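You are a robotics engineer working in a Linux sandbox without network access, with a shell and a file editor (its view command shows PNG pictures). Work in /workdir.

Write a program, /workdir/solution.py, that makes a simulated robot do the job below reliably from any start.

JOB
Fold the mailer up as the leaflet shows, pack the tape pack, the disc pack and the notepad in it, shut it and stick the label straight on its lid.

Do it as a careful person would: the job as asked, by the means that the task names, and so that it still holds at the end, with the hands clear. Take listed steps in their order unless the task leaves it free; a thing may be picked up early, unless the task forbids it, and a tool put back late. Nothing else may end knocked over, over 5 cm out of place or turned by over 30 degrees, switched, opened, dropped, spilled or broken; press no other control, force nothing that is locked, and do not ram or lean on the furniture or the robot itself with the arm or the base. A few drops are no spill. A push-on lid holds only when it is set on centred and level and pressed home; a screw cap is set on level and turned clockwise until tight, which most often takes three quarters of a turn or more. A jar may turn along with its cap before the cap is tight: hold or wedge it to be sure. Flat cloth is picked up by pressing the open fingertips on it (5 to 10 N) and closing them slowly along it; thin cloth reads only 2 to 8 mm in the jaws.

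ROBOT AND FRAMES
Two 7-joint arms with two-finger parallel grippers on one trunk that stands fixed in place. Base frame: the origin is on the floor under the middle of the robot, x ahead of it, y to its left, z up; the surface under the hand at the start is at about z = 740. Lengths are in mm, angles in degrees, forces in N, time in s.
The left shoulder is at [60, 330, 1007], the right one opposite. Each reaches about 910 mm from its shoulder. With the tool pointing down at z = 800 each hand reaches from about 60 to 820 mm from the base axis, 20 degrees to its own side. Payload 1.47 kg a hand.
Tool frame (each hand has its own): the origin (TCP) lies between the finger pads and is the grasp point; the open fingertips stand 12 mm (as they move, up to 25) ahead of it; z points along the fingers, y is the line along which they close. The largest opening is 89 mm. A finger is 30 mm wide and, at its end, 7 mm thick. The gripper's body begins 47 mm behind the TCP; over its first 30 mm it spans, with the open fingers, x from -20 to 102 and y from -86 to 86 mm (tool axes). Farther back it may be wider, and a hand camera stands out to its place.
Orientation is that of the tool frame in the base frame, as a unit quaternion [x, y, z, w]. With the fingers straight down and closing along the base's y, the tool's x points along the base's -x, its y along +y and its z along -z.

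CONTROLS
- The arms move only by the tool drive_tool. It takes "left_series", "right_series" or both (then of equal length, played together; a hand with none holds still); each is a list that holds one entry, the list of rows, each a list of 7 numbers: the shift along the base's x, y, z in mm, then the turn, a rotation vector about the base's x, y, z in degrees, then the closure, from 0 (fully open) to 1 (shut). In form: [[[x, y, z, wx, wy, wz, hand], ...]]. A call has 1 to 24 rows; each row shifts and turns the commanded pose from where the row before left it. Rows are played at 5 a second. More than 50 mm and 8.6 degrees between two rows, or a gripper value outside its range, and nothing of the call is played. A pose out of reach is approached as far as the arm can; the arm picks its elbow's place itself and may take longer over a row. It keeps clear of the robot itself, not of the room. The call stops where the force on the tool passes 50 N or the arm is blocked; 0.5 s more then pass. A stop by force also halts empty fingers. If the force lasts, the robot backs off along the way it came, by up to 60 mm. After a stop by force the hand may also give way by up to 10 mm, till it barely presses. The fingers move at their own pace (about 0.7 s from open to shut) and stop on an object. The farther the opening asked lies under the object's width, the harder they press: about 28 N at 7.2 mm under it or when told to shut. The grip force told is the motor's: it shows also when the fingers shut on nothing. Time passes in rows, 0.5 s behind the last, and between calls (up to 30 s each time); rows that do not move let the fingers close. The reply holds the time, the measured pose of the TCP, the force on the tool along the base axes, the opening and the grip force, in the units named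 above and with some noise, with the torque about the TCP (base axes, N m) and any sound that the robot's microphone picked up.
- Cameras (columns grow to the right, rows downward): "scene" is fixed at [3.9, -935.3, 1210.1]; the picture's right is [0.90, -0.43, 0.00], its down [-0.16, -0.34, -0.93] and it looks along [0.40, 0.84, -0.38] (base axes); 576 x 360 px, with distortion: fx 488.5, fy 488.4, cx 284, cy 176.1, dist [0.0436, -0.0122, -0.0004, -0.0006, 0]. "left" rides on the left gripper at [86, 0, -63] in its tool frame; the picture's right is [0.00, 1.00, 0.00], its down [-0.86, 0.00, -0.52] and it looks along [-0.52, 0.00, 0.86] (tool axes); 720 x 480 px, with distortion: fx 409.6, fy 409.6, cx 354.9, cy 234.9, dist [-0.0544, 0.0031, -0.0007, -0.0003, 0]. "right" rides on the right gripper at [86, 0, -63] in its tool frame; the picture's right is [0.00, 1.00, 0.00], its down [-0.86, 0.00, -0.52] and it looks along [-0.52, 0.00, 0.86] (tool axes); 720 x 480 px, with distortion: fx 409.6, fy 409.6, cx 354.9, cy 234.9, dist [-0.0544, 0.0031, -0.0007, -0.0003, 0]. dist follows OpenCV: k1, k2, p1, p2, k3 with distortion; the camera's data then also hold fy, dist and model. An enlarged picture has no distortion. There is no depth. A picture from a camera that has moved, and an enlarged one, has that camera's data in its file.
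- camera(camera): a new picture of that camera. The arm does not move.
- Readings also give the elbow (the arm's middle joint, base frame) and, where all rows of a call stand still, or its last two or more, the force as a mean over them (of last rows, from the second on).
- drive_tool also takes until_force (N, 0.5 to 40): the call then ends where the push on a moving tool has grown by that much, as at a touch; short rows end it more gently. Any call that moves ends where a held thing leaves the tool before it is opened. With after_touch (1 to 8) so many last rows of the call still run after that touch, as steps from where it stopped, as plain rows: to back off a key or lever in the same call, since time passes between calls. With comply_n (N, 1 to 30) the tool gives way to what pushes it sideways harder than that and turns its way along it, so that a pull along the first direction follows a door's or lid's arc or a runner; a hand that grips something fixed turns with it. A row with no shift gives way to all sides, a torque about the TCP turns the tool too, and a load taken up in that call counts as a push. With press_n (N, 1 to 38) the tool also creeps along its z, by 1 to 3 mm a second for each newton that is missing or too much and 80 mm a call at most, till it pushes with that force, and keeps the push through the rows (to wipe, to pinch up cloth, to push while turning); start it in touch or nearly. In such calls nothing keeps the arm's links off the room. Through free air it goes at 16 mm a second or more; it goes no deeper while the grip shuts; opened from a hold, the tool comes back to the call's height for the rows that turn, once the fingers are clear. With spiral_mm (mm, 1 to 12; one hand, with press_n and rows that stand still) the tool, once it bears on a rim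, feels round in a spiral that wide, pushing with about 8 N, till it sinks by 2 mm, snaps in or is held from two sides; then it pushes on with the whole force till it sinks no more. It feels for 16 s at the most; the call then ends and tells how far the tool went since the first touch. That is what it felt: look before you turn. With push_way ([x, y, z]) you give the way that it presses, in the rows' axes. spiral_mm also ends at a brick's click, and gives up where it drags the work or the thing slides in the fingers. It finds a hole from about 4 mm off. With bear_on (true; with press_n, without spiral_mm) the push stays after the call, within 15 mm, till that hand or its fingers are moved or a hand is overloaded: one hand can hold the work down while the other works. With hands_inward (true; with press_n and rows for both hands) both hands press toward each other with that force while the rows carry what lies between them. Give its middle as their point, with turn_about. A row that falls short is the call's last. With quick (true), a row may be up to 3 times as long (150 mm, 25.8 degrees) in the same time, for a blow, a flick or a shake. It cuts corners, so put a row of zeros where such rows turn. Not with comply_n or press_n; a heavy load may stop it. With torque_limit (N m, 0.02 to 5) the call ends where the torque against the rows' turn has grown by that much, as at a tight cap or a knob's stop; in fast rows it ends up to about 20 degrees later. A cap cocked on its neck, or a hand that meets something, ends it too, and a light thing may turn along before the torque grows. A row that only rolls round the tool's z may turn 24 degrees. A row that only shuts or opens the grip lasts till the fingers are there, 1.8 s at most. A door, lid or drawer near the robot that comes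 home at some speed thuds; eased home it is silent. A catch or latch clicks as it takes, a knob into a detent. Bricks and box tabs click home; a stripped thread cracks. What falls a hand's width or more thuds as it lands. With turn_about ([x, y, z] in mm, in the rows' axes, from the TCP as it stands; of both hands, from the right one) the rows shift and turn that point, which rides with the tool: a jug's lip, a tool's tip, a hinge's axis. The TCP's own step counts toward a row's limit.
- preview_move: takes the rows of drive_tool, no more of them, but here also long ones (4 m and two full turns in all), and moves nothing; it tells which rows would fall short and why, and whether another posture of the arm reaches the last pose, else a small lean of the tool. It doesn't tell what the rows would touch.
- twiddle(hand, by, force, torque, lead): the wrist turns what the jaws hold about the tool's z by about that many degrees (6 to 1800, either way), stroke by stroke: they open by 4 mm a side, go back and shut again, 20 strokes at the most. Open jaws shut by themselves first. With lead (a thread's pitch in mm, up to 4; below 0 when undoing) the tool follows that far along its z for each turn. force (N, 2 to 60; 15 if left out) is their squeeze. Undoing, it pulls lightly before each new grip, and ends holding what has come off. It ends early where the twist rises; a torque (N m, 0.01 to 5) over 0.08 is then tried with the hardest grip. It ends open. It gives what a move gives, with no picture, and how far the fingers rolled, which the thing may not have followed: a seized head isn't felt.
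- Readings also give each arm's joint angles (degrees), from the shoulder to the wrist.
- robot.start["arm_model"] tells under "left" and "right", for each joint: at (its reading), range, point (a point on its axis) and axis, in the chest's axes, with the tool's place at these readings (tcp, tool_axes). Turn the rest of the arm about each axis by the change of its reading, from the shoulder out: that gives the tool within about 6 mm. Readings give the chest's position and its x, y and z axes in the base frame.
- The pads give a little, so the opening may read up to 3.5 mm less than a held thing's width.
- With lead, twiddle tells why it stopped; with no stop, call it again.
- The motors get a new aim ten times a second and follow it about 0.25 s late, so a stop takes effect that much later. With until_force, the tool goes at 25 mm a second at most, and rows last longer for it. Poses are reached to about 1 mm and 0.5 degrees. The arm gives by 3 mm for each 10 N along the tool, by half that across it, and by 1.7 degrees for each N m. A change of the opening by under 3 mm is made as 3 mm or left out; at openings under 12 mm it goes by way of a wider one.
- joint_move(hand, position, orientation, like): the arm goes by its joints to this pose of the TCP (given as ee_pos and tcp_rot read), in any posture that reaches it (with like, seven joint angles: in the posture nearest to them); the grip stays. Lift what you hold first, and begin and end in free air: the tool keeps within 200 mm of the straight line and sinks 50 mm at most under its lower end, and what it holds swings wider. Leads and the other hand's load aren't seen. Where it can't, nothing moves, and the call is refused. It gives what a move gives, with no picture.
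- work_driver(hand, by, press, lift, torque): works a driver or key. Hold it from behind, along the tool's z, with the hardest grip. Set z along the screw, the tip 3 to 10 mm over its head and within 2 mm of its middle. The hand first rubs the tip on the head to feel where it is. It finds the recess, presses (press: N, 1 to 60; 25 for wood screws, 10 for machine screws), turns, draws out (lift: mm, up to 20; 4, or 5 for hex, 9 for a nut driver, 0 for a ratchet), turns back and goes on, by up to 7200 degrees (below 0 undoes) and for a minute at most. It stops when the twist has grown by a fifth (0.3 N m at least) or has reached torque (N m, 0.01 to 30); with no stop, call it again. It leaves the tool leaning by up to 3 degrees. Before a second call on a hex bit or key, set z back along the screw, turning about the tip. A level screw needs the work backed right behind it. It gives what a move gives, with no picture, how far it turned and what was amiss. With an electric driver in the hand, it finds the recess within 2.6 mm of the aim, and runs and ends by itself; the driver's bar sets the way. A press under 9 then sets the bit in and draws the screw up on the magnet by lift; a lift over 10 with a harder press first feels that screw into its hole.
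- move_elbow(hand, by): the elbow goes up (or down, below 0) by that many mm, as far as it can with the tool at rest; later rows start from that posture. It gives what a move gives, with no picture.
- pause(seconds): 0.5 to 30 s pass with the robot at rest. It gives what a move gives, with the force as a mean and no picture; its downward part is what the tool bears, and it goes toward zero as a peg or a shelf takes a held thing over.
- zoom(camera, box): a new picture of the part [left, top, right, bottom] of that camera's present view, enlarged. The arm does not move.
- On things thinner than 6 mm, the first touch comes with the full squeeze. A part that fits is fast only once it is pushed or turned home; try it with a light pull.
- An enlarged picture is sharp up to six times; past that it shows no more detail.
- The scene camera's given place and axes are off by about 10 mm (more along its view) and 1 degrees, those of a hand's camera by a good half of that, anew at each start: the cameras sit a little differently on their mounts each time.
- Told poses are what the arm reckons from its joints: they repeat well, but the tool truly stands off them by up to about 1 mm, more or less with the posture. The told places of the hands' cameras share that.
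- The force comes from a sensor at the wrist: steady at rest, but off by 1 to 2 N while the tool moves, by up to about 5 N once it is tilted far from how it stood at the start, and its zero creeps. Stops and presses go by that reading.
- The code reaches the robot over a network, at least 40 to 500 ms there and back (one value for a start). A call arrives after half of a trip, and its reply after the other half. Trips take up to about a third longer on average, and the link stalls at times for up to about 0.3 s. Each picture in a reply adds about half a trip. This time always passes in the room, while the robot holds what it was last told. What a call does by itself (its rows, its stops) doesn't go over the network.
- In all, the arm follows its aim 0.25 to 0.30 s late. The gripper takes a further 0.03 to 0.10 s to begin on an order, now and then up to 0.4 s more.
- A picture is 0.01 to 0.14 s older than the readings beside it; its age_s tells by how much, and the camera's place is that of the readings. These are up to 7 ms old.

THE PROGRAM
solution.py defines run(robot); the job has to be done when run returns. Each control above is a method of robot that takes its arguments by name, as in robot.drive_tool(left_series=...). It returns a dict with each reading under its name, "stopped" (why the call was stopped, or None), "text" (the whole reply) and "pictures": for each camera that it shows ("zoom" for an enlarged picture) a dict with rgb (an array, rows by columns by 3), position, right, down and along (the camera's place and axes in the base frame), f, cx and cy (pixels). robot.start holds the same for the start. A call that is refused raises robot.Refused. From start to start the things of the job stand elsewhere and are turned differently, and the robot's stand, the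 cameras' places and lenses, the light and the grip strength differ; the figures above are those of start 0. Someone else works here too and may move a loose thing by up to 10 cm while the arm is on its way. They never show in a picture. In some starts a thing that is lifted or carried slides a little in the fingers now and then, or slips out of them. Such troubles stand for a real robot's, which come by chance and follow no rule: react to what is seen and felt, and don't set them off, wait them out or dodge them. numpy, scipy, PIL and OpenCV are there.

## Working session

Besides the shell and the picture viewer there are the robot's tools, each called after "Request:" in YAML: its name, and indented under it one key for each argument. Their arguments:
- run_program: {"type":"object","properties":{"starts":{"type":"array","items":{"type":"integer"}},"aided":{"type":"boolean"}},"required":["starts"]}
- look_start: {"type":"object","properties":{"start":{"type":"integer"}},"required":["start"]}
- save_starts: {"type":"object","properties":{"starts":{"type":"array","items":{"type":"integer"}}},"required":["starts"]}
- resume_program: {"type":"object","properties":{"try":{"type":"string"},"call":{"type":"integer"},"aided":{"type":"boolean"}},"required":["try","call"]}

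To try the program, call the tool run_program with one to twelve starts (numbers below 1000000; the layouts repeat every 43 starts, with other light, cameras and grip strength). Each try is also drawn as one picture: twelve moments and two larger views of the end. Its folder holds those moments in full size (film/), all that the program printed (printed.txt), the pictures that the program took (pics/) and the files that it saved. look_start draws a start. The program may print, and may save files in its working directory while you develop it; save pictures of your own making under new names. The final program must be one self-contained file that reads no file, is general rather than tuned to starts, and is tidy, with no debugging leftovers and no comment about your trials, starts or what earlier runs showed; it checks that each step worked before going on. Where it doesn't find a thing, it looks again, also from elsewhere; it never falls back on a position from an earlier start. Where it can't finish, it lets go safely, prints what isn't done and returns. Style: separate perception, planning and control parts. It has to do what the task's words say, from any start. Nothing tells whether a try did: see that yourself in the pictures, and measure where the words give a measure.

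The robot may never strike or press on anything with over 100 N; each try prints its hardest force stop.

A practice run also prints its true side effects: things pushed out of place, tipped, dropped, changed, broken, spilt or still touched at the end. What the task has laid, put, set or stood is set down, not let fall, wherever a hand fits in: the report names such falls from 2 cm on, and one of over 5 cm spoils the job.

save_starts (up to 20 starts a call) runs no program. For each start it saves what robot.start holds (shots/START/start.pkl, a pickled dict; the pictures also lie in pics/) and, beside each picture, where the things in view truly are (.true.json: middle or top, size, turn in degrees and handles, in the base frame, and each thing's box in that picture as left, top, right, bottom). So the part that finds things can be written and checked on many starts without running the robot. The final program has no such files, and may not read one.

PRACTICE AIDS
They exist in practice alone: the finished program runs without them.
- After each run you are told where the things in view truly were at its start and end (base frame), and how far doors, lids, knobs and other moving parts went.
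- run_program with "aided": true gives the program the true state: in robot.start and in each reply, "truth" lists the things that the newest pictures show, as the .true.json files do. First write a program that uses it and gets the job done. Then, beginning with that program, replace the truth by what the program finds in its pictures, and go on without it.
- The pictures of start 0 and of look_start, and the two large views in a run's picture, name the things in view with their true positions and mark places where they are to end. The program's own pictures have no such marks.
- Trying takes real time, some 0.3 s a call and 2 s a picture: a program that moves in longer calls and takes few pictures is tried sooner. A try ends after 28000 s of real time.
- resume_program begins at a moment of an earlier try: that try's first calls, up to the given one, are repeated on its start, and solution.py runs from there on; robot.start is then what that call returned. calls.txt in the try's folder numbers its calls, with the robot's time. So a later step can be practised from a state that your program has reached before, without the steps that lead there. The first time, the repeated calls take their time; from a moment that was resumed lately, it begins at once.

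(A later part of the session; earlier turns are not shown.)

```bash
cd /workdir; cat src/c_sight.py
```

```text
# ---------------------------------------------------------------- perception

class View:
    """A hand camera's picture without distortion.

    mount corrects the told place of the camera: a shift in mm and a turn in degrees, in the camera's axes.
    """

    def __init__(self, picture, hand, mount, opening):
        self.hand, self.mount = hand, mount
        self.lens = np.array([[picture["f"], 0, picture["cx"]], [0, picture["fy"], picture["cy"]], [0, 0, 1]])
        self.told = np.array(picture["position"]), np.array([picture[axis] for axis in ("right", "down", "along")])
        self.rgb = cv2.undistort(picture["rgb"], self.lens, np.array(picture["dist"])).astype(np.float32)
        self.blurred = {}
        self.clear = np.ones(self.rgb.shape[:2], np.uint8)
        for side in SIDE.values():
            finger = [(x, side * y, z) for x in (-19, 19)
                      for y, z in ((opening / 2 - 2, reach(opening) + 3), (opening / 2 + 12, reach(opening) + 3),
                                   (opening / 2 - 2, -25), (opening / 2 + 24, -25))]
            seen = (np.array(finger) - CAMERA_PLACE) @ CAMERA_AXES.T @ self.lens.T
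            cv2.fillConvexPoly(self.clear, cv2.convexHull((seen[:, :2] / seen[:, 2:]).astype(np.int32)), 0)

    def camera(self, mount=None):
        """The camera's position and its axes as rows."""
        mount = self.mount if mount is None else mount
        position, axes = self.told
        return position + mount[:3] @ axes, cv2.Rodrigues(np.radians(mount[3:]))[0] @ axes

    def pixels(self, points, mount=None):
        position, axes = self.camera(mount)
        seen = (points - position) @ axes.T @ self.lens.T
        return seen[..., :2] / np.maximum(seen[..., 2:], 5)

    def points(self, pixels, height):
        """Where the lines of sight through pixels meet a level plane."""
        position, axes = self.camera()
        rays = np.c_[pixels, np.ones(len(pixels))] @ np.linalg.inv(self.lens).T @ axes
        return position + rays * ((height - position[2]) / np.minimum(rays[:, 2:], -0.05))

    def sample(self, image, pixels):
        pixels = pixels.astype(np.float32)
        return cv2.remap(image, pixels[..., 0], pixels[..., 1], cv2.INTER_LINEAR)

    def plan(self, frame, half, pitch):
        """The level plane round a frame's origin as a picture, and which of it is seen.

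        It reaches half pixels of pitch mm to each side, with x along the columns and y along the rows.
        """
        position, axes = self.camera()
        plane = np.c_[frame.way(pitch, 0, 0), frame.way(0, pitch, 0), frame.point(-half * pitch, -half * pitch, 0) - position]
        blur = round(0.4 * pitch * self.lens[0, 0] / np.linalg.norm(frame.origin - position), 1)
        if blur not in self.blurred:
            self.blurred[blur] = cv2.GaussianBlur(self.rgb, (0, 0), blur) if blur > 0.3 else self.rgb
        rgb, seen = (cv2.warpPerspective(image, self.lens @ axes @ plane, (2 * half + 1,) * 2,
                                         flags=cv2.INTER_LINEAR | cv2.WARP_INVERSE_MAP)
                     for image in (self.blurred[blur], self.clear))
        steps_x, steps_y = np.meshgrid(*[np.arange(2 * half + 1)] * 2, sparse=True)
        depth = axes[2] @ plane
        return rgb, (seen > 0) & (depth[0] * steps_x + depth[1] * steps_y + depth[2] > 0)


def tints(rgb):
    """Red against green, green against blue, and brightness. The first two change little with the light."""
    red, green, blue = np.moveaxis(rgb + 4, -1, 0)
    return np.log(red / green), np.log(green / blue), rgb.max(-1)


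def is_card(rgb):
    red, _, bright = tints(rgb)
    return (red > 0.6) & (bright > 30)


def is_table(rgb):
    """Which pixels look like the wood that fills most of a picture."""
    red, yellow, bright = tints(rgb)
    wood = (red > 0.05) & (red < 0.4) & (yellow > 0.15) & (bright > 90)
    if not wood.any():
        return wood
    paler = np.where(bright > 250, 0.13, 0.08)
    return (red < 0.6) & (yellow > np.median(yellow[wood]) - paler) & (bright > 0.72 * np.median(bright[wood]))


def largest_patch(mask):
    count, labels, stats, _ = cv2.connectedComponentsWithStats(mask.astype(np.uint8))
    return labels == 1 + np.argmax(stats[1:, cv2.CC_STAT_AREA]) if count > 1 else mask


def rim(outline, pitch=6):
    """Points along an outline, each with its neighbour 1 mm on."""
    corners = np.array(outline, float)
    points = []
    for start, end in zip(corners, np.roll(corners, -1, 0)):
        length = np.linalg.norm(end - start)
        for along in np.arange(min(pitch, length) / 2, length - 1, pitch):
            points.append([start + (end - start) * (along + ahead) / length for ahead in (0, 1)])
    return np.array(points)


def both_faces(flat):
    """Flat points on the card's underside and on its upper side, along a new first axis."""
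    flat = np.asarray(flat, float)
    return np.stack([np.concatenate([flat, np.full(flat.shape[:-1] + (1,), z)], -1) for z in (0, CARD)])


CORNERS = {name: both_faces(panel[3]) for name, panel in PANELS.items()}
RIMS = {name: both_faces(rim(panel[3])) for name, panel in PANELS.items()}


class Mailer:
    """The mailer's frame and fold angles, and how much of its outline the pictures bore out."""

    def __init__(self, frame, folds, agreement=0.0):
        self.frame, self.folds, self.agreement = frame, dict(folds), agreement

    def changed(self, change, free):
        """The mailer shifted by x and y, turned, and with the free folds bent further."""
        frame = Frame(self.frame.origin + (*change[:2], 0), self.frame.heading + change[2])
        return Mailer(frame, {**self.folds, **{name: self.folds.get(name, 0) + by for name, by in zip(free, change[3:])}})

    def placed(self, parts):
        """Points of each panel, given flat, in the base frame."""
        turn, placed = about_z(self.frame.heading).as_matrix(), placements(self.folds)
        return [points @ (turn @ placed[name][0]).T + turn @ placed[name][1] + self.frame.origin
                for name, points in parts.items()]

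    def silhouette(self, view, mount=None, scale=1.0):
        drawn = np.zeros((int(view.rgb.shape[0] * scale), int(view.rgb.shape[1] * scale)), np.uint8)
        for faces in self.placed(CORNERS):
            for face in view.pixels(faces, mount):
                cv2.fillPoly(drawn, [np.clip(((face + 0.5) * scale - 0.5) * 8, -1e5, 1e5).astype(np.int32)], 1, shift=3)
        return drawn


def match_silhouette(views, guess, free=(), headings=(0,)):
    """The mailer near a guess whose silhouette best covers the red in the pictures."""
    scale = 0.25
    shrunk = [[cv2.resize(mask.astype(np.float32), None, fx=scale, fy=scale, interpolation=cv2.INTER_AREA)
               for mask in (is_card(view.rgb) & (view.clear > 0), view.clear & (view.rgb.max(-1) > 55))]
              for view in views]

    def cover(change):
        mailer = guess.changed(change, free)
        return sum(((2 * red - known) * mailer.silhouette(view, scale=scale)).sum()
                   for view, (red, known) in zip(views, shrunk))

    def climb(change, strides):
        best = cover(change)
        for stride in strides:
            for _ in range(8):
                before = best
                for step in np.diag([1, 1, 0.4] + [0.8] * len(free)) * stride:
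                    for trial in (change + step, change - step):
                        if (score := cover(trial)) > best:
                            best, change = score, trial
                if best == before:
                    break
        return best, change

    starts = [climb(vec(0, 0, heading, *[0] * len(free)), (32, 16)) for heading in headings]
    return guess.changed(climb(max(starts, key=lambda start: start[0])[1], (8, 4, 2))[1], free)


def outline_edges(view, mailer, mount, span):
    """Look across the mailer's outline for the edge of the red, up to span pixels either way.

    Returns the rim points that could be judged (face and index), their outward normals in the picture,
    and how far along these the edge lies from the picture's origin (NaN where there is none).
    """
    pixels = view.pixels(np.concatenate(mailer.placed(RIMS), 1), mount)
    along = pixels[1, :, 1] - pixels[1, :, 0]
    length = np.linalg.norm(along, axis=1, keepdims=True)
    index = np.tile(np.flatnonzero(length > 0.35), 2)
    normal = (along[:, ::-1] * (1, -1) / np.maximum(length, 1e-6))[index]
    normal[len(index) // 2:] *= -1
    face = np.argmax((pixels[:, index, 0] * normal).sum(-1), 0)
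    place = pixels[face, index, 0]

    def across(image, offsets):
        return view.sample(image, place[:, None] + normal[:, None] * np.array(offsets)[:, None])

    drawn = mailer.silhouette(view, mount).astype(np.float32)
    keep = (across(drawn, (2.5, 4, 6)).max(1) < 0.3) & (across(drawn, (-2.5, -4)).min(1) > 0.7)
    keep &= (across(view.clear, (-6, 0, 6)).min(1) > 0) & (across(view.rgb, (-4, 4)).max(-1).min(1) > 55)
    if not keep.any():
        return face[keep], index[keep], normal[keep], np.zeros(0)
    face, index, normal, place = face[keep], index[keep], normal[keep], place[keep]
    offsets = np.arange(-span - 3, span + 4)
    profile = np.clip(tints(across(view.rgb, offsets))[0], 0.3, 0.85)
    drop = profile[:, :-6] - profile[:, 6:]
    nearest = np.argmax(drop * (1 - 0.4 * abs(offsets[3:-3]) / span), 1)
    window = np.take_along_axis(profile, nearest[:, None] + np.arange(7), 1)
    falls = np.maximum(window[:, :-1] - window[:, 1:], 0)
    offset = nearest - span + falls @ np.arange(-2.5, 3) / np.maximum(falls.sum(1), 1e-6)
    return face, index, normal, np.where(drop.max(1) > 0.3, (place * normal).sum(1) + offset, np.nan)


def fit_outline(views, guess, free=(), calibrate=()):
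    """Refine a guess of the mailer on the edges in the pictures, and with it the mounts of the named cameras.

    Returns the mailer and the mounts.
    """
    count = 3 + len(free)
    spread = vec(30, 30, 10, *[15] * len(free), *[5, 5, 5, 0.6, 0.6, 0.6] * len(calibrate))
    values = np.zeros(len(spread))

    def unpack(values):
        mounts = {view.hand: view.mount for view in views}
        mounts.update({hand: values[count + 6 * k:count + 6 * k + 6] for k, hand in enumerate(calibrate)})
        return guess.changed(values[:count], free), mounts

    def misses(values):
        mailer, mounts = unpack(values)
        points = np.concatenate(mailer.placed(RIMS), 1)[:, :, 0]
        return np.concatenate([(view.pixels(points[face, index], mounts[view.hand]) * normal).sum(1) - edge
                               for view, (face, index, normal, edge) in zip(views, edges)])

    for span in (18, 12, 8, 5, 4, 4):
        mailer, mounts = unpack(values)
        edges = [outline_edges(view, mailer, mounts[view.hand], span) for view in views]
        miss = misses(values)
        found = np.isfinite(miss)
        if found.sum() < 12:
            return guess.changed(np.zeros(count), free), mounts
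        slopes = np.stack([(misses(values + step) - miss)[found] / step.sum() for step in np.diag(spread / 100)], 1)
        change = np.zeros(len(values))
        for _ in range(6):
            weight = 0.2 / (1 + ((miss[found] + slopes @ change) / (span / 5)) ** 2)
            change = -np.linalg.solve((slopes.T * weight) @ slopes + np.diag(spread ** -2),
                                      (slopes.T * weight) @ miss[found] + values / spread ** 2)
        values = values + change
    mailer, mounts = unpack(values)
    mailer.agreement = float(np.mean(np.nan_to_num(abs(misses(values)), nan=99) < 2.5))
    return mailer, mounts


def find_blank(views):
    """The flat mailer, wherever it lies in the pictures, or None."""
    patches = [largest_patch(is_card(view.rgb)) for view in views]
    view, patch = max(zip(views, patches), key=lambda pair: pair[1].sum())
    if patch.sum() < 5000:
        return None
    middle = view.points(np.argwhere(patch)[::20, ::-1], TABLE).mean(0)
    guess = match_silhouette(views, Mailer(Frame(middle, 0), {}), headings=range(-180, 180, 30))
    blank = fit_outline(views, guess)[0]
    return blank if blank.agreement > 0.3 else None


AGAINST_GLARE = vec((1, -1, 0), (0.5, 0.5, -1), (0.25, 0.25, 0.25))


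def sketch(thing, pitch):
    """A thing's top as its print would look in a plan."""
    fine = 4 / pitch
    half = (np.array(thing.size[:2]) / 2 / pitch - 0.5).astype(int)
    x, y = np.meshgrid(*[(np.arange(8 * count + 4) - 4 * count - 1.5) / fine for count in half])
    drawn = np.full(x.shape + (3,), thing.ground, np.float32)
    for shade, *shape in thing.marks:
        if len(shape) == 3:
            drawn[np.hypot(x - shape[0], y - shape[1]) < shape[2]] = shade
        else:
            drawn[(x > shape[0]) & (x < shape[1]) & (y > shape[2]) & (y < shape[3])] = shade
    return cv2.GaussianBlur(cv2.resize(drawn, tuple(map(int, 2 * half + 1)), interpolation=cv2.INTER_AREA), (0, 0), 0.6)


def match_print(view, frame, drawn, leeway, pitch):
    """Slide a sketch round a frame's origin. Returns its best likeness, from 0 to 1, and its frame there."""
    slide, rows, columns = int(leeway / pitch), drawn.shape[0] // 2, drawn.shape[1] // 2
    half = slide + max(rows, columns)
    rgb, seen = view.plan(frame, half, pitch)
    part = np.s_[half - slide - rows:half + slide + rows + 1, half - slide - columns:half + slide + columns + 1]
    likeness = cv2.matchTemplate(cv2.transform(rgb[part], AGAINST_GLARE), cv2.transform(drawn, AGAINST_GLARE),
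                                 cv2.TM_CCOEFF_NORMED)
    inner = np.s_[half - slide:half + slide + 1, half - slide:half + slide + 1]
    box = drawn.shape[1::-1]
    spread = cv2.blur(rgb[..., 1] ** 2, box) - cv2.blur(rgb[..., 1], box) ** 2
    likeness *= ((cv2.blur(seen.astype(np.float32), box) > 0.85) & (spread > 150))[inner]
    y, x = np.unravel_index(likeness.argmax(), likeness.shape)
    return float(likeness.max()), Frame(frame.point((x - slide) * pitch, (y - slide) * pitch, 0), frame.heading)


def match_edges(view, frame, size, leeway, pitch):
    """Slide a rectangle round a frame's origin. Returns how well edges bear it out, from 0 to 1, and its frame."""
    half_x, half_y = (int(round(length / 2 / pitch)) for length in size[:2])
    slide = int(leeway / pitch)
    half = max(half_x, half_y) + slide + 3
    rgb, seen = view.plan(frame, half, pitch)
    logs = cv2.GaussianBlur(np.log(rgb + 10), (0, 0), 1)
    seen = cv2.erode(seen.astype(np.uint8), np.ones((5, 5))).astype(np.float32)
    score = 1
    for across, side, places in (((1, 0), (1, 2 * half_y + 1), ((half_x, 0), (-half_x, 0))),
                                 ((0, 1), (2 * half_x + 1, 1), ((0, half_y), (0, -half_y)))):
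        edges = np.tanh(abs(cv2.Sobel(logs, cv2.CV_32F, *across)).sum(-1) / (4 * pitch))
        strength = np.maximum(cv2.blur(edges * seen, side), 0) / np.maximum(cv2.blur(seen, side), 0.7)
        for x, y in places:
            score = score * strength[half + y - slide:half + y + slide + 1, half + x - slide:half + x + slide + 1] ** 0.25
    y, x = np.unravel_index(score.argmax(), score.shape)
    return float(score.max()), Frame(frame.point((x - slide) * pitch, (y - slide) * pitch, 0), frame.heading)


def best(matches):
    return max(matches, key=lambda match: match[0])


def turns(frame, widest, step):
    return [Frame(frame.origin, frame.heading + turn) for turn in steps(-widest, widest, step)]


def confirm_thing(view, thing, frame):
    """Settle the frame of a thing's top on its edges. Returns how sure the find is, from 0 to 1, and that frame."""
    frame = best(match_edges(view, turned, thing.size, 4, 1) for turned in turns(frame, 6, 1.5))[1]
    edges, frame = best(match_edges(view, turned, thing.size, 1.5, 0.5) for turned in turns(frame, 1.5, 0.5))
    return match_print(view, frame, sketch(thing, 1.5), 1.5, 1.5)[0] * min(edges / 0.45, 1), frame


def find_thing(view, thing, near, radius):
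    """Look for a thing whose top lies as high as the point near and within radius of it.

    Returns how sure the find is, from 0 to 1, and the frame of its top, with x the way that its print reads.
    """
    rough, fine = sketch(thing, 3), sketch(thing, 1.5)
    matches = [match_print(view, frame, rough, radius, 3) for frame in turns(Frame(near, 0), 175, 10)]
    finds, tried = [], []
    for _, frame in sorted(matches, key=lambda match: -match[0]):
        if len(tried) < 6 and all(np.linalg.norm(frame.point(30, 0, 0) - other) > 15 for other in tried):
            tried.append(frame.point(30, 0, 0))
            turned = best(match_print(view, turned, fine, 8, 1.5) for turned in turns(frame, 16, 2))[1]
            finds += [confirm_thing(view, thing, guess) for guess in (frame, turned)]
    return best(finds)


def taken_places(views, frame, half, pitch):
    """A plan of the table, true where the pictures show something other than its bare top or the mailer."""
    seen = bare = 0
    for view in views:
        rgb, shown = view.plan(frame, half, pitch)
        seen, bare = seen + shown, bare + (shown & (is_table(rgb) | is_card(rgb)))
    closed = cv2.morphologyEx((bare < 0.35 * seen).astype(np.uint8), cv2.MORPH_CLOSE, np.ones((3, 3)))
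    return cv2.morphologyEx(closed, cv2.MORPH_OPEN, np.ones((5, 5))) > 0
```

```bash
cd /workdir; cat src/c_tplan.py src/d_control.py src/d_eyes.py
```

```text
# ---------------------------------------------------------------- planning: what an arm reaches

def shoulder(hand):
    return vec(60, SIDE[hand] * 330, 1007)


def in_reach(hand, pose):
    """Whether the wrist is near enough to the shoulder to leave the elbow bent."""
    along = pose.rotation.apply([0, 0, 1])
    flange = pose.tcp - 247 * along - shoulder(hand)
    return np.hypot(flange @ along, np.linalg.norm(np.cross(flange, along)) - 76) < 638


def raised(hand, pose, height):
    """A pose lifted to a height, and drawn toward the shoulder if it would be out of reach there."""
    if pose.tip[2] >= height:
        return pose
    pose = pose.shifted(0, 0, height - pose.tip[2])
    while not in_reach(hand, pose):
        pose = pose.shifted((shoulder(hand) - pose.tip) * (0.02, 0.02, 0))
    return pose


def elbow_up(hand, pose):
    """Rough joint angles for a hand that points down, with the shoulder untwisted and the elbow over the arm."""
    x, y, _ = pose.tcp - shoulder(hand)
    inward = np.degrees(np.arctan2(-SIDE[hand] * y, x))
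    return vec(inward - 10, 0, 10, 110, 0, 75, inward + SIDE[hand] * (pose.heading - 180) - 180)


def posture(model, hand, pose, rough):
    """The joint angles that reach a pose with the shoulder's twist as in some rough ones."""
    def misses(angles):
        turn, shift = np.eye(3), shoulder(hand) * (0, 0, 1)
        for by, axis, point in zip(angles - model["at"], model["axis"], model["point"]):
            step = cv2.Rodrigues(np.radians(by) * np.array(axis))[0]
            turn, shift = turn @ step, shift + turn @ (point - step @ point)
        askew = Rotation.from_matrix(turn @ np.transpose(model["tool_axes"])) * pose.rotation.inv()
        return np.r_[turn @ model["tcp"] + shift - pose.tcp, 5 * askew.as_rotvec(degrees=True),
                     (angles - rough) * (0.02, 0.02, 0.5, 0.02, 0.02, 0.02, 0.02)]

    return least_squares(misses, rough, max_nfev=20).x


# ---------------------------------------------------------------- planning: where the mailer lies for each step

# A station: the least, best and greatest x, y and heading at which both arms reach their work, and the zones
# (x from, to, y from, to in the mailer's frame) taken up by the card, by fingers at the table, and by a hand's body.
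Station = namedtuple("Station", "x y heading card fingers body")
SPREAD_CARD = [(-60, 60, -256, 256), (-85, 0, -100, 100)]
FLAT_CARD = SPREAD_CARD + [(66, 250, -158, 158), (250, 322, -88, 88)]
FOR_WALLS = Station((410, 430, 450), (-200, -100, -10), (0, 0, 8), FLAT_CARD, [], [(-140, 0, -160, 160)])
FOR_RIGHT_EARS = Station((420, 450, 520), (-200, -70, 60), (-8, 0, 4), SPREAD_CARD, [],
                         [(-200, -100, -220, 0), (-100, 50, -280, 0), (50, 200, -296, 0)])
FOR_LEFT_SIDE = Station((420, 450, 510), (-220, -100, 40), (-8, 0, 4), SPREAD_CARD,
                        [(-50, 0, 0, 296), (-80, 150, 0, 205)], [(-110, 0, -160, 0)])
FOR_RIGHT_SIDE = Station((470, 490, 540), (-160, -20, 130), (-8, 0, 12), [(-60, 60, -256, 0), (-85, 62, -100, 125)], [],
                         [(-100, 30, -420, 0)])
FOR_PACKING = Station((450, 470, 490), (-150, -70, -40), (0, 0, 0), [(-80, 66, -125, 125)], [(-60, 66, 0, 215)],
                      [(-200, 66, -225, 0)])


def zone_points(zones):
    return np.concatenate([rim([(x0, y0), (x1, y0), (x1, y1), (x0, y1)], 12)[:, 0] for x0, x1, y0, y1 in zones])


class Site:
    """The table's front edge, and how far each place is from anything that stands there and from the tall feeder."""

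    FRAME, HALF, PITCH = Frame((500, 0, TABLE), 0), 170, 4
    MARGIN = 20

    def __init__(self, taken, label):
        def feeder(front):
            corners = np.array([label.point(x, y, 0) for x, y in ((-58, front), (58, front), (58, 93), (-58, 93))])
            return cv2.fillConvexPoly(np.zeros(taken.shape, np.uint8), self.cells(corners[:, :2]).astype(np.int32), 1) > 0

        along = self.FRAME.origin[0] + self.PITCH * np.arange(-self.HALF, self.HALF + 1)
        floor = taken[self.HALF - 75:self.HALF + 75].mean(0) > 0.6
        self.edge = along[floor & (along < 450)].max(initial=0)
        taken = taken & (along > self.edge + 16)
        self.from_feeder = self.distances(feeder(-44))
        self.from_any = self.distances((taken & (self.from_feeder > 50)) | feeder(-21))

    def cells(self, points):
        return np.clip(np.round((points - self.FRAME.origin[:2]) / self.PITCH).astype(int) + self.HALF, 0, 2 * self.HALF)

    def distances(self, taken):
        outside, inside = (cv2.distanceTransform(mask.astype(np.uint8), cv2.DIST_L2, 5) for mask in (~taken, taken))
        return (outside - inside) * self.PITCH

    def crowding(self, distances, zones, places):
        """For each place (x, y, heading), by how much the zones lack their margin there."""
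        x, y = zone_points(zones).T
        along, across = cos(places[..., 2:]), sin(places[..., 2:])
        cells = self.cells(np.stack([x * along - y * across, x * across + y * along], -1) + places[..., None, :2])
        return np.maximum(self.MARGIN - distances[cells[..., 1], cells[..., 0]].min(-1), 0)

    def place(self, station):
        """The mailer's frame for a station."""
        ranges = station.x, station.y, station.heading
        places = np.stack(np.meshgrid(*[np.arange(least, most + 1, step) for (least, _, most), step
                                        in zip(ranges, (10, 5, 4))]), -1).reshape(-1, 3)
        cost = (self.crowding(self.from_any, station.card + station.fingers, places) ** 2
                + self.crowding(self.from_feeder, station.body, places) ** 2
                + np.maximum(self.edge + HALF_DEPTH + 10 - places[:, 0], 0)
                + abs(places - [best for _, best, _ in ranges]) @ (0.3, 0.1, 3))
        x, y, heading = places[cost.argmin()]
        return Frame((x, y, TABLE), heading)

    def route(self, start, station):
        """Two frames that take the mailer to a station with its card clear of what stands around."""
        goal = self.place(station)
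        first, last = (vec(*frame.origin[:2], frame.heading) for frame in (start, goal))
        detours = np.stack(np.meshgrid(*[np.arange(-80, 81, 20)] * 2, vec(-0.5, 0, 0.5) * (last - first)[2]), -1)
        detours = detours.reshape(-1, 3)
        middles = (first + last) / 2 + detours
        parts = np.linspace(0, 1, 7)[1:, None, None]
        ways = np.concatenate([first + (middles - first) * parts, middles + (last - middles) * parts])
        cost = (self.crowding(self.from_any, station.card, ways) ** 2).mean(0) + abs(detours) @ (0.3, 0.3, 0.3)
        x, y, heading = middles[cost.argmin()]
        return Frame((x, y, TABLE), heading), goal

# ---------------------------------------------------------------- control: the arms

class Arms:
    """Moves the two hands through poses and keeps track of what they were last told."""

    ROW_TIME = 0.2
    ROWS_A_CALL = 24
    UNLOADED = 2.5
    GIVE = 0.6
    HAND_LEVEL = (-28, 55, -52, 125, 65, 128, -97)
    CLEAR = TABLE + 310

    def __init__(self, robot):
        self.robot = robot
        self.reading = robot.start
        self.bearing = {}
        self.unplayed = {}
        self.clicks = 0
        self.aim = {hand: Pose((0, 0, 0), 180, opening=OPEN) for hand in SIDE}
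        for hand in SIDE:
            self.aim[hand] = self.measured(hand)

    def call(self, control, **arguments):
        reply = getattr(self.robot, control)(**arguments)
        if "left_ee_pos" in reply:
            self.reading = reply
        self.clicks += sum(line.count("click") for line in reply["text"].splitlines() if "heard" in line)
        return reply

    def measured(self, hand):
        aim = self.aim[hand]
        return Pose.of_tool(np.array(self.reading[hand + "_ee_pos"]),
                            Rotation.from_quat(self.reading[hand + "_tcp_rot"]), aim.opening, aim.heading)

    def force(self, hand):
        return np.array(self.reading[hand + "_wrist_force"])

    def width(self, hand):
        return self.reading[hand + "_grip_width"]

    def holds(self, hand):
        """Whether something keeps the fingers from shutting as far as they were told."""
        return self.width(hand) > self.aim[hand].opening + 1.2

    def rows(self, paths, speed):
        """The poses that each hand passes through, row by row."""
        now = {hand: self.aim[hand] for hand in paths}
        series = {hand: [] for hand in paths}
        for index in range(max(map(len, paths.values()))):
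            goal = {hand: path[min(index, len(path) - 1)] for hand, path in paths.items()}
            count = 1
            for hand in paths:
                a, b = now[hand], goal[hand]
                turn = abs(b.heading - a.heading) + np.linalg.norm(b.lean - a.lean)
                length = np.linalg.norm(b.tip - a.tip) / (speed * self.ROW_TIME)
                count = max(count, length, turn / 8, abs(b.opening - a.opening) / 25)
            count = int(np.ceil(count - 1e-6))
            for hand in paths:
                series[hand] += [now[hand].towards(goal[hand], (k + 1) / count) for k in range(count)]
            now = goal
        return series

    @staticmethod
    def row(before, after):
        turn = (after.rotation * before.rotation.inv()).as_rotvec(degrees=True)
        closure = np.clip(1 - after.opening / OPEN, 0, 1)
        return [float(value) for value in (*(after.tcp - before.tcp), *turn, closure)]

    def drive(self, paths, speed=180, **options):
        """Play one path for each given hand. Returns why it was stopped, or None."""
        for hand in paths:
            if np.linalg.norm(self.force(hand)) < self.UNLOADED:
                self.aim[hand] = self.measured(hand)
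        series = self.rows(paths, speed)
        for first in range(0, len(next(iter(series.values()))), self.ROWS_A_CALL):
            arguments = {}
            for hand, poses in series.items():
                poses = [self.aim[hand]] + poses[first:first + self.ROWS_A_CALL]
                arguments[hand + "_series"] = [[self.row(a, b) for a, b in zip(poses, poses[1:])]]
                self.aim[hand] = poses[-1]
            reply = self.call("drive_tool", **arguments, **options)
            stopped = reply["stopped"]
            if not stopped and "out of reach" in reply["text"]:
                if any(self.measured(hand).apart(self.aim[hand]) > 8 for hand in series):
                    stopped = "out of reach"
            if stopped or options:
                for hand in series:
                    self.aim[hand] = self.measured(hand)
            if stopped:
                row = re.search(r"in row (\d+)", stopped)
                played = first + int(row.group(1)) - 1 if row else first
                self.unplayed = {hand: poses[min(played, len(poses) - 1):] for hand, poses in series.items()}
                return stopped
        return None

    def move(self, hand, *poses, speed=180):
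        self.move_both({hand: poses}, speed)

    def move_both(self, paths, speed=180):
        """Play the paths to their ends. Card that springs off the pads stops a call, but does no harm."""
        stopped = self.drive(paths, speed)
        for _ in range(4):
            if not stopped or "left the tool" not in stopped:
                break
            stopped = self.drive(self.unplayed, speed)
        if stopped:
            raise Failure("a move was " + stopped)

    def swing(self, hand, pose, rough=None):
        """Go to a pose in free air by the joints, into a posture far from their ends. Returns whether it could."""
        angles = posture(self.robot.start["arm_model"][hand], hand, pose, elbow_up(hand, pose) if rough is None else rough)
        try:
            self.call("joint_move", hand=hand, position=pose.tcp.tolist(), orientation=pose.rotation.as_quat().tolist(),
                      like=angles.tolist())
        except self.robot.Refused:
            return False
        self.aim[hand] = pose.but(opening=self.aim[hand].opening)
        self.aim[hand] = self.measured(hand)
        return True

    def travel(self, hand, pose):
        """Go to a pose high over everything. Going by the joints undoes the twist that the arm gathers as it works."""
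        if self.aim[hand].tip[2] < self.CLEAR - 5:
            self.move(hand, raised(hand, self.aim[hand], self.CLEAR), speed=230)
        high = raised(hand, pose, self.CLEAR)
        if not self.swing(hand, high):
            self.move(hand, high, speed=230)
        if high is not pose or self.aim[hand].opening != pose.opening:
            self.move(hand, pose, speed=230)

    def park(self, hand):
        turn = np.clip(SIDE[hand] * (self.aim[hand].heading - 180), 45, 225)
        self.travel(hand, Frame((450, SIDE[hand] * 420, self.CLEAR), 0).pose(hand, (0, 0, 0), turn, opening=self.aim[hand].opening))

    def raise_elbow(self, hand):
        self.call("move_elbow", hand=hand, by=200)

    def shift(self, hand, *shift, speed=180):
        self.move(hand, self.aim[hand].shifted(*shift), speed=speed)

    def wait(self, seconds):
        self.call("pause", seconds=seconds)

    def jaws(self, hand, opening):
        """Open or shut the fingers with the wrist at rest. Returns the width that they came to."""
        aim = self.aim[hand]
        after = Pose.of_tool(aim.tcp, aim.rotation, opening, aim.heading)
        self.call("drive_tool", **{hand + "_series": [[self.row(after, after)]]})
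        self.aim[hand] = after
        return self.width(hand)

    def touch(self, hand, shift, force=2.0, speed=12):
        """Go along a shift until something is felt. Returns whether it was."""
        return self.drive({hand: [self.aim[hand].shifted(shift)]}, speed, until_force=force) is not None

    def press(self, hand, poses, way, force, speed=20, **options):
        """Go through poses while pushing along way."""
        way = [float(value) for value in np.asarray(way) / np.linalg.norm(way)]
        return self.drive({hand: poses}, speed, press_n=force, push_way=way, **options)

    def bear(self, hand, force, way=(0, 0, -1)):
        """Push, and keep pushing until this hand is moved again."""
        self.press(hand, [self.aim[hand]] * 4, way, force, bear_on=True)
        self.bearing[hand] = np.asarray(way) / np.linalg.norm(way) * (force * self.GIVE + 20)

    def ease_off(self, hand):
        """End a push by going back the way it came, so that the hand drags nothing along."""
        self.drive({hand: [self.aim[hand].shifted(-self.bearing.pop(hand))]}, 50)

    def set_down(self, hand):
        """Lower whatever the hand may carry until it rests on something, and open."""
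        if self.holds(hand):
            self.touch(hand, (0, 0, TABLE - self.aim[hand].tip[2]), 3, 25)
        self.jaws(hand, min(self.width(hand) + 20, OPEN))

    def let_go(self, hand):
        """End whatever the hand is doing, and take it out of the way."""
        if hand in self.bearing:
            self.ease_off(hand)
        self.set_down(hand)
        if self.aim[hand].tip[2] < self.CLEAR - 5:
            self.drive({hand: [self.aim[hand].backed(80)]}, 60)
        self.park(hand)


# ---------------------------------------------------------------- control: looking

def overlook(hand, point, turn, lean=CAMERA_TILT, heading=0):
    """The pose that puts a hand's camera at a point. With the full lean it looks straight down."""
    heading += 180 + SIDE[hand] * turn
    pose = Pose((0, 0, 0), heading, (-lean * cos(heading), -lean * sin(heading)), OPEN)
    return pose.shifted(point - pose.tcp - pose.rotation.apply(CAMERA_PLACE))


class Eyes:
    """Takes the hand cameras to where they see, and keeps what was last known of the mailer and the things."""

    SURE, FAIRLY_SURE, LIKELY = 0.55, 0.42, 0.32

    def __init__(self, arms):
        self.arms = arms
        self.mounts = {hand: np.zeros(6) for hand in SIDE}
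        self.mailer = None
        self.places = {}

    def view(self, hand, pose=None):
        if pose:
            self.arms.travel(hand, pose)
        picture = self.arms.call("camera", camera=hand)["pictures"][hand]
        return View(picture, hand, self.mounts[hand], self.arms.width(hand))

    def survey(self):
        """Find the blank, and the cameras' true mounts by seeing it from several sides. Returns the pictures."""
        for x in (490, 420, 600):
            views = [self.view(hand, overlook(hand, vec(x, side * 200, 1280), 180)) for hand, side in SIDE.items()]
            blank = find_blank(views)
            if not blank:
                continue
            middle = blank.frame.point(70, 0, 0)
            for hand, side in SIDE.items():
                self.arms.park(OTHER[hand])
                views += [self.view(hand, pose) for pose in (
                    overlook(hand, middle + (0, 0, 440), 180), overlook(hand, middle + (0, 0, 400), 90),
                    overlook(hand, middle + (-190, side * 50, 370), 20, 0))]
            self.mailer, mounts = fit_outline(views, blank, calibrate=list(SIDE))
            if self.mailer.agreement > 0.8:
                self.mounts = mounts
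                for view in views:
                    view.mount = mounts[view.hand]
                return views
        raise Failure("the flat mailer was not found")

    def fit_mailer(self, view, free=(), headings=(0,)):
        """The mailer as a picture shows it: near where it was, or else wherever it has got to."""
        near = fit_outline([view], self.mailer, free)[0]
        if near.agreement > 0.85:
            return near
        moved = fit_outline([view], match_silhouette([view], self.mailer, free, headings), free)[0]
        return max(near, moved, key=lambda mailer: mailer.agreement)

    def check_mailer(self, hand, free=()):
        """Look at the mailer from a hand's own side, and take over its place and the angles of the free folds."""
        side = SIDE[hand]
        for place, turn in (((10, side * 200, 400), 270), ((90, side * 190, 420), 245), ((-50, side * 250, 440), 270)):
            box = Frame(self.mailer.frame.origin, np.clip(self.mailer.frame.heading, -10, 10))
            seen = self.fit_mailer(self.view(hand, overlook(hand, box.point(place), turn, 0, box.heading)), free, (0, -25, 25))
            if seen.agreement > 0.6:
                self.mailer = seen
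                return
        raise Failure("the mailer does not have the shape that it should have by now")

    def spot(self, view, thing, near, radius, floors):
        """The frame of a thing's top, if a picture shows it lying on one of the floors near a point."""
        sureness, place = best(find_thing(view, thing, top_of(thing, near, floor), radius) for floor in floors)
        if sureness < self.SURE:
            return None
        self.places[thing.name] = place
        return place

    def glimpse(self, view, thing, frame, leeway, widest):
        """The frame of a print that is seen too aslant or too bent for its edges to be judged, or None."""
        drawn = sketch(thing, 1.5)
        likeness, place = best(match_print(view, turned, drawn, leeway, 1.5) for turned in turns(frame, widest, 0.5))
        return place if likeness > self.LIKELY else None

    def confirm(self, view, thing, floors):
        """The frame of a thing's top, if a close picture shows it on one of the floors where it was last seen."""
        last = self.places[thing.name]
        sureness, place = best(confirm_thing(view, thing, Frame(top_of(thing, last.origin, floor), last.heading))
                               for floor in floors)
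        return place if sureness > self.FAIRLY_SURE else None

    def search(self, hand, thing, floors):
        """Look for a thing from above, first where it was last seen and then all over this hand's side."""
        side = SIDE[hand]
        spots = [(x, side * y) for y in (420, 240, 60) for x in (400, 580)]
        if thing.name in self.places:
            spots.insert(0, self.places[thing.name].origin[:2])
        for x, y in spots:
            view = self.view(hand, overlook(hand, vec(max(x, 330), y - side * 60, TABLE + 400), 90, 20))
            if place := self.spot(view, thing, (x, y), 280, floors):
                return place
        raise Failure(f"the {thing.name} was not found")


class Work:
    """What all steps of the job share."""

    def __init__(self, arms, eyes, site):
        self.arms, self.eyes, self.site = arms, eyes, site

    @property
    def box(self):
        return self.eyes.mailer.frame

    @property
    def folds(self):
        return self.eyes.mailer.folds

    def folded(self, angles):
        self.folds.update(angles)

    def insist(self, step, free):
        """Do a step. If it fails, let go, see how the mailer and its free folds stand now, and do it again."""
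        for _ in range(2):
            try:
                return step()
            except Failure:
                for hand in SIDE:
                    self.arms.let_go(hand)
                self.eyes.check_mailer(LEFT, free)
                self.arms.park(LEFT)
        return step()

    def must_hold(self, hand, part):
        if not self.arms.holds(hand):
            raise Failure(f"the {hand} hand has no hold of the {part}")

    def hover(self, hand, stance, height):
        """Take up a stance over the mailer, and again if this hand's camera shows it to have been moved."""
        for _ in range(3):
            self.arms.move_both({mover: [pose] for mover, pose in stance(height).items()})
            seen = self.eyes.fit_mailer(self.eyes.view(hand), headings=(0, -25, 25))
            if seen.agreement < 0.6:
                raise Failure("the mailer is not where it was")
            if np.linalg.norm(seen.frame.origin - self.box.origin) < 5:
                return
            self.eyes.mailer = seen
            self.arms.move_both({mover: [self.arms.aim[mover].shifted(0, 0, 20)] for mover in SIDE})
        raise Failure("the mailer does not stay in its place")
```

```bash
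cd /workdir; cat src/e_fold.py
```

```text
# ---------------------------------------------------------------- control: folding the mailer

class Folder(Work):
    """Folds the blank into a tray with its lid standing open."""

    GRIP_Y, GRIP_Z = 28, 48

    def about_y(self, pose, x, degrees):
        """A pose carried round a crease that lies on the table at x. Positive is away from the robot."""
        return pose.turned(self.box.point(x, 0, CARD / 2), spin(self.box.way(0, 1, 0), degrees))

    def front_grip(self, hand, angle=90, opening=0.0):
        """The pose of a hand on the front wall when that stands at this angle."""
        upright = self.box.pose(hand, (-HALF_DEPTH, SIDE[hand] * self.GRIP_Y, self.GRIP_Z), 90, opening=opening)
        return self.about_y(upright, -HALF_DEPTH, angle - 90)

    def steadying_grip(self, hand, angle=90, opening=0.0):
        """A grip on the front wall that leaves the other side of the mailer free."""
        side = SIDE[hand]
        upright = self.box.pose(hand, (-HALF_DEPTH, side * 50, 42), 270, (0, side * 20), opening)
        return self.about_y(upright, -HALF_DEPTH, angle - 90)

    def hold_down(self, hand, force):
        self.arms.touch(hand, (0, 0, -20))
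        self.arms.bear(hand, force, self.box.way(-0.3, 0, -1))

    def prying_pad(self, x, z, opening=44, hand=RIGHT):
        return self.box.pad_pose(hand, (x, SIDE[hand] * self.GRIP_Y, z), (1, 0, 0), 90, (-6, 0), opening)

    def prying_stance(self, height):
        """The right pad before the front wall's edge, and the left hand in line with it over the base."""
        holders = [self.box.pose(LEFT, (42, -self.GRIP_Y, 17), 225, (22 - aside, 20 + 2 * aside)) for aside in range(18)]
        holder = next((pose for pose in holders if in_reach(LEFT, pose.shifted(self.box.way(12, 0, 40)))), holders[-1])
        return {LEFT: holder.shifted(0, 0, min(height, 50)), RIGHT: self.prying_pad(-HALF_DEPTH - WALL - 6, 7 + height)}

    def push_away(self):
        """Push the blank out by its front edge if it lies closer to the right shoulder than that arm can bend."""
        arms, edge = self.arms, -HALF_DEPTH - WALL - 8
        lacking = 265 - np.linalg.norm((self.prying_pad(edge, 0).tip - shoulder(RIGHT))[:2])
        if lacking < 12:
            return
        arms.park(RIGHT)
        arms.travel(LEFT, self.prying_pad(edge, 150, hand=LEFT))
        for height in (150, 7):
            self.hover(LEFT, lambda z: {LEFT: self.prying_pad(edge, z, hand=LEFT)}, height)
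        arms.touch(LEFT, (0, 0, -12))
        arms.touch(LEFT, self.box.way(lacking + 10, 0, 0), 12, 25)
        arms.shift(LEFT, self.box.way(-8, 0, 30))
        self.eyes.check_mailer(LEFT)
        arms.park(LEFT)

    def pry_front_wall(self):
        """Press a pad against the edge of the flat wall, and lift it by that until its crease gives."""
        arms, box = self.arms, self.box

        def edge(angle):
            return box.way(-WALL * cos(angle), 0, WALL * sin(angle))

        arms.press(RIGHT, [arms.aim[RIGHT]] * 8, box.way(1, 0, -0.1), 14)
        for first, last in ((0, 8), (8, 20), (20, 35), (35, 50)):
            now, middle = arms.aim[RIGHT], (first + last) / 2
            path = [now.shifted(edge(angle) - edge(first)) for angle in steps(first, last, 1.5 if first < 10 else 3)[1:]]
            arms.press(RIGHT, path, box.way(cos(middle), 0, -sin(middle)), 14)

    def scoop_front_wall(self):
        """Reach under the wall that has sprung back part of the way, stand it up and take hold of it."""
        arms, pad, outside = self.arms, self.prying_pad, -HALF_DEPTH - WALL - 8
        arms.move(RIGHT, pad(-115, 62), pad(outside, 50, 70), pad(outside, 6, 70), speed=70)
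        arms.move(RIGHT, *[pad(-HALF_DEPTH - WALL * cos(angle), max(6, 79 * sin(angle) - 29),
                               np.interp(angle, (25, 50, 90), (70, 38, 16))) for angle in steps(20, 86, 6)], speed=50)
        arms.move(RIGHT, self.front_grip(RIGHT, opening=14), self.front_grip(RIGHT), speed=40)

    def lift_front_wall(self):
        arms = self.arms
        self.push_away()
        for hand in (RIGHT, LEFT):
            arms.travel(hand, self.prying_stance(150)[hand])
        for height in (150, 40, 0):
            self.hover(RIGHT, self.prying_stance, height)
        arms.touch(RIGHT, (0, 0, -12))
        self.hold_down(LEFT, 34)
        self.pry_front_wall()
        self.scoop_front_wall()
        arms.ease_off(LEFT)
        arms.move(RIGHT, self.front_grip(RIGHT), speed=40)
        arms.drive({LEFT: [self.box.pose(LEFT, (36, 180, 120), 225, (min(self.box.heading / 2, 0), 15))]})
        arms.park(LEFT)
        self.must_hold(RIGHT, "front wall")
        self.folded({"front": 90})

    def carry(self, hand, station):
        """Slide the mailer over the table to a station by what a hand holds of it."""
        path = [self.arms.aim[hand]]
        for goal in self.site.route(self.box, station):
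            start, grip = self.box, path[-1]
            turn = goal.heading - start.heading
            path += [grip.turned(start.origin, about_z(turn * part)).shifted((goal.origin - start.origin) * part)
                     for part in np.linspace(0, 1, 2 + int(abs(turn) / 3))[1:]]
            self.eyes.mailer.frame = goal
        self.arms.move(hand, *path[1:], speed=70)

    def overfold_front_wall(self, top=152):
        """Hold the wall folded well over until its crease has set, so that it springs back to upright."""
        self.arms.move(RIGHT, *[self.front_grip(RIGHT, angle) for angle in steps(90, top, 6)], speed=60)
        self.arms.wait(12)
        self.arms.move(RIGHT, *[self.front_grip(RIGHT, angle) for angle in steps(top, 88, 6)], speed=60)

    def break_back_crease(self):
        """Hold the back wall down and swing the base up by the front wall."""
        arms, box = self.arms, self.box

        def swung(angle):
            grip = self.front_grip(RIGHT, 90 + angle * 0.1)
            hinge = box.point(-HALF_DEPTH, 0, CARD / 2)
            depth = 2 * HALF_DEPTH
            return grip.shifted(box.point(HALF_DEPTH - depth * cos(angle), 0, CARD / 2 + depth * sin(angle)) - hinge)

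        holder = box.pose(LEFT, (112, 40, 19), 225, (12, 32))
        arms.travel(LEFT, holder)
        self.hold_down(LEFT, 14)
        arms.move(RIGHT, *map(swung, steps(0, 100, 5)), speed=80)
        arms.move(RIGHT, *map(swung, steps(100, 60, 5)), speed=80)
        arms.ease_off(LEFT)
        arms.move(LEFT, arms.aim[LEFT].shifted(box.way(0, 200, 130)))
        arms.move(RIGHT, *map(swung, steps(60, 0, 5)), speed=80)

    def wing_grip(self, angle, opening=0.0, hand=LEFT):
        """The pose of a hand on the lid's wing when the back wall stands at this angle."""
        upright = self.box.pose(hand, (HALF_DEPTH, SIDE[hand] * 118, 135), 270, (0, SIDE[hand] * 55), opening)
        return self.about_y(upright, HALF_DEPTH, 90 - angle)

    def overfold_back_wall(self, top=148):
        arms = self.arms
        ready = self.wing_grip(40, 70)
        arms.move(LEFT, ready.backed(60).shifted(0, 0, 30), ready.backed(60))
        arms.move(LEFT, ready, self.wing_grip(42), speed=70)
        arms.move(LEFT, *[self.wing_grip(angle) for angle in steps(42, 65, 6)], speed=90)
        self.must_hold(LEFT, "lid")
        arms.move(RIGHT, self.front_grip(RIGHT, 86), self.front_grip(RIGHT, 85, 40), speed=40)
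        arms.move(RIGHT, arms.aim[RIGHT].backed(60), self.box.pose(RIGHT, (-60, -260, 230), 180, opening=40))
        for first, last in ((65, 100), (100, 125), (125, top)):
            arms.raise_elbow(LEFT)
            arms.move(LEFT, *[self.wing_grip(angle).shifted(0, 0, -3) for angle in steps(first, last, 5)], speed=100)
        arms.wait(6)
        arms.move(LEFT, *[self.wing_grip(angle).shifted(0, 0, -1) for angle in steps(top, 85, 5)], speed=100)
        arms.move(LEFT, self.wing_grip(82, 60), speed=40)
        arms.move(LEFT, arms.aim[LEFT].backed(70))

    def take_front_wall(self, hand, angle):
        """Take the leaning front wall between the pads, to steady the mailer."""
        ready = self.steadying_grip(hand, angle, 44)
        self.arms.travel(hand, ready.backed(90))
        self.arms.move(hand, ready.backed(45))
        self.arms.move(hand, ready, self.steadying_grip(hand, angle, 16), self.steadying_grip(hand, angle), speed=70)
        self.arms.move(hand, self.steadying_grip(hand, 87).shifted(0, 0, -1.5), speed=40)
        self.must_hold(hand, "front wall")

    def leave_front_wall(self, hand):
        self.arms.move(hand, self.steadying_grip(hand, 87), self.steadying_grip(hand, 85, 36), speed=40)
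        self.arms.move(hand, self.arms.aim[hand].backed(90))

    def ear_path(self, hand, end):
        """The shut fingers' way round the front (-1) or back (1) ear, low down so that the wall keeps standing."""
        side = SIDE[hand]
        # Each station: distance in from the wall, y, height, the hand's turn, its lean along x and outward.
        if end > 0:
            stations = [(-42, 190, 62, 195, -12, 48), (-42, 144, 22, 195, -12, 48), (10, 143, 22, 195, -18, 45),
                        (32, 135, 22, 200, -20, 42), (44, 116, 22, 205, -18, 42), (44, 92, 22, 225, -18, 40),
                        (34, 68, 22, 245, -24, 32), (25, 58, 22, 245, -26, 32)]
        else:
            stations = [(-42, 140, 100, 225, -10, 20), (-42, 140, 20, 225, -10, 20), (12, 146, 20, 225, -8, 22),
                        (36, 138, 20, 225, -6, 25), (48, 118, 20, 225, -5, 25), (48, 96, 20, 225, -5, 25),
                        (44, 83, 20, 225, -5, 25), (39, 72, 20, 225, -4, 25)]
        return [self.box.pose(hand, (end * (HALF_DEPTH - inward), side * y, z), turn, (along, side * outward))
                for inward, y, z, turn, along, outward in stations]

    def fold_ear(self, hand, end):
        path = self.ear_path(hand, end)
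        self.arms.move(hand, path[0].shifted(0, 0, 70), path[0])
        self.arms.move(hand, *path[1:5], speed=70)
        self.arms.move(hand, *path[5:], speed=70)
        self.arms.wait(3)
        self.arms.move(hand, *path[-2:-5:-1], speed=90)
        self.arms.move(hand, self.arms.aim[hand].backed(100))

    def side_path(self, hand):
        """The shut fingers' way from under the side panel until that stands upright."""
        side = SIDE[hand]
        return [self.box.pose(hand, (-30 + angle / 4, side * (HALF_WIDTH + 135 * cos(angle) + 14 * sin(angle)),
                                     max(14, 130 * sin(angle) - 4)), 90, (0, side * 45)) for angle in steps(0, 90, 7.5)]

    def raise_side(self, hand, tipped):
        """While the other hand tips the mailer through these poses, reach under its side panel and stand that up."""
        arms, box, other = self.arms, self.box, OTHER[hand]
        path = self.side_path(hand)
        outside = path[0].shifted(box.way(0, SIDE[hand] * 40, 0))
        arms.travel(hand, outside.shifted(0, 0, 120).but(opening=0))
        arms.move(other, *tipped, speed=70)
        arms.move(hand, outside, path[0], speed=80)
        arms.move(other, *reversed(tipped), speed=70)
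        arms.move(hand, *path[1:], speed=90)

    def rolling_pose(self, hand, angle):
        """The inner fingertip on the inner wall when that has been rolled over by this angle."""
        side = SIDE[hand]
        radius = np.interp(angle, (100, 150), (50, 64))
        inner = np.interp(angle, (0, 90, 150), (103, 98, 97)) - radius * sin(angle) + 12 * max(cos(angle), 0)
        opening = np.interp(angle, (55, 90), (0, 1)) * (np.interp(angle, (100, 135), (112, 106)) - inner)
        height = max(77 + radius * cos(angle), 19)
        lean = np.interp(angle, (70, 130), (0, -12)), side * np.interp(angle, (0, 70), (45, 0))
        return self.box.pose(hand, (-3, side * (inner + opening / 2), height), np.interp(angle, (0, 70), (90, 0)),
                             lean, opening)

    def side_grip(self, hand, opening=0.0):
        """The pose of a hand astride a double side wall, its palm just over the wall's top."""
        return self.box.pose(hand, (-3, SIDE[hand] * 100, 19), 0, (-12, 0), opening)

    def roll_side(self, hand, first, last):
        self.arms.move(hand, *[self.rolling_pose(hand, angle) for angle in steps(first, last, 7)[1:]], speed=50)

    def lock_side(self, hand):
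        """Squeeze the double wall shut and press on its top until the tabs click into the floor."""
        arms = self.arms
        tabs = 4 if hand == RIGHT else 2
        arms.move(hand, self.rolling_pose(hand, 172), speed=20)
        for force in (30, 34, 38):
            arms.move(hand, *[self.side_grip(hand)] * 3, speed=20)
            arms.press(hand, [arms.aim[hand].but(opening=9)] * 14, (0, 0, -1), force)
            arms.jaws(hand, 26)
            arms.shift(hand, 0, 0, force * arms.GIVE + 6, speed=50)
            arms.move(hand, self.side_grip(hand, 26), speed=30)
            if arms.clicks >= tabs:
                break
        else:
            raise Failure(f"the {hand} side wall's tabs did not click home")
        self.folded({f"{hand} {part}": 90 for part in ("outer", "top", "inner")})

    def take_wing(self, hand, angle):
        """Take the lid by its wing and stand the back wall upright."""
        ready = self.wing_grip(angle, 70, hand)
        self.arms.move(hand, ready.backed(70).shifted(0, 0, 30), ready.backed(70))
        self.arms.move(hand, ready, *[self.wing_grip(part, 0, hand) for part in steps(angle, 90, 5)], speed=70)
        self.must_hold(hand, "lid")

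    def leave_wing(self, hand):
        self.arms.move(hand, self.wing_grip(88, 50, hand), speed=40)
        self.arms.move(hand, self.arms.aim[hand].backed(70))

    def take_up_front_wall(self):
        self.insist(self.lift_front_wall, ("front",))
        self.carry(RIGHT, FOR_WALLS)
        self.eyes.check_mailer(LEFT)

    def stand_up_walls(self):
        self.break_back_crease()
        self.overfold_front_wall()
        self.overfold_back_wall()
        self.folded({"front": 86, "back": 85})
        self.arms.park(RIGHT)
        self.eyes.check_mailer(LEFT, ("front", "back", "lid"))

    def fold_ears(self, hand, station):
        holder = OTHER[hand]
        self.take_front_wall(holder, self.folds["front"])
        self.carry(holder, station)
        self.folded({"front": 87})
        self.eyes.check_mailer(hand, ("back", "lid"))
        self.arms.move(hand, self.arms.aim[hand].but(opening=0).shifted(0, SIDE[hand] * 100, 0))
        for end, name in ((1, "back"), (-1, "front")):
            self.fold_ear(hand, end)
            self.folded({f"{hand} {name} ear": 88})
        self.arms.move(hand, self.box.pose(hand, (-40, SIDE[hand] * 260, 170), 225))

    def fold_right_ears(self):
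        self.fold_ears(RIGHT, FOR_RIGHT_EARS)
        self.leave_front_wall(LEFT)
        self.arms.park(LEFT)
        self.eyes.check_mailer(RIGHT, ("front", "back", "lid"))

    def fold_left_ears(self):
        self.fold_ears(LEFT, FOR_LEFT_SIDE)

    def fold_left_side(self):
        level = self.arms.aim[RIGHT]
        self.raise_side(LEFT, [self.about_y(level, HALF_DEPTH, angle) for angle in steps(0, 24, 4)])
        self.roll_side(LEFT, 0, 90)
        self.folded({"left outer": 88, "left top": 45, "left inner": 45})
        self.leave_front_wall(RIGHT)
        self.eyes.check_mailer(RIGHT, ("back", "lid"))
        self.take_wing(RIGHT, self.folds["back"])
        self.roll_side(LEFT, 90, 165)
        self.lock_side(LEFT)
        self.folded({"front": 90, "back": 88})
        self.arms.move(LEFT, self.side_grip(LEFT), speed=30)
        self.leave_wing(RIGHT)

    def fold_right_side(self):
        arms = self.arms
        arms.park(RIGHT)
        self.carry(LEFT, FOR_RIGHT_SIDE)
        self.eyes.check_mailer(RIGHT, ("back", "lid"))
        arms.park(RIGHT)
        level, edge = arms.aim[LEFT], self.box.point(0, HALF_WIDTH + CARD / 2, 0)
        self.raise_side(RIGHT, [level.turned(edge, spin(self.box.way(-1, 0, 0), angle)) for angle in steps(0, 9, 3)])
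        self.roll_side(RIGHT, 0, 165)
        self.lock_side(RIGHT)
        self.folded({"back": 90})
        arms.move(RIGHT, arms.aim[RIGHT].backed(90))
        arms.park(RIGHT)
        self.carry(LEFT, FOR_PACKING)
        arms.move(LEFT, self.side_grip(LEFT, 26), speed=40)
        arms.move(LEFT, arms.aim[LEFT].backed(110))
        self.eyes.check_mailer(LEFT, ("lid",))
```

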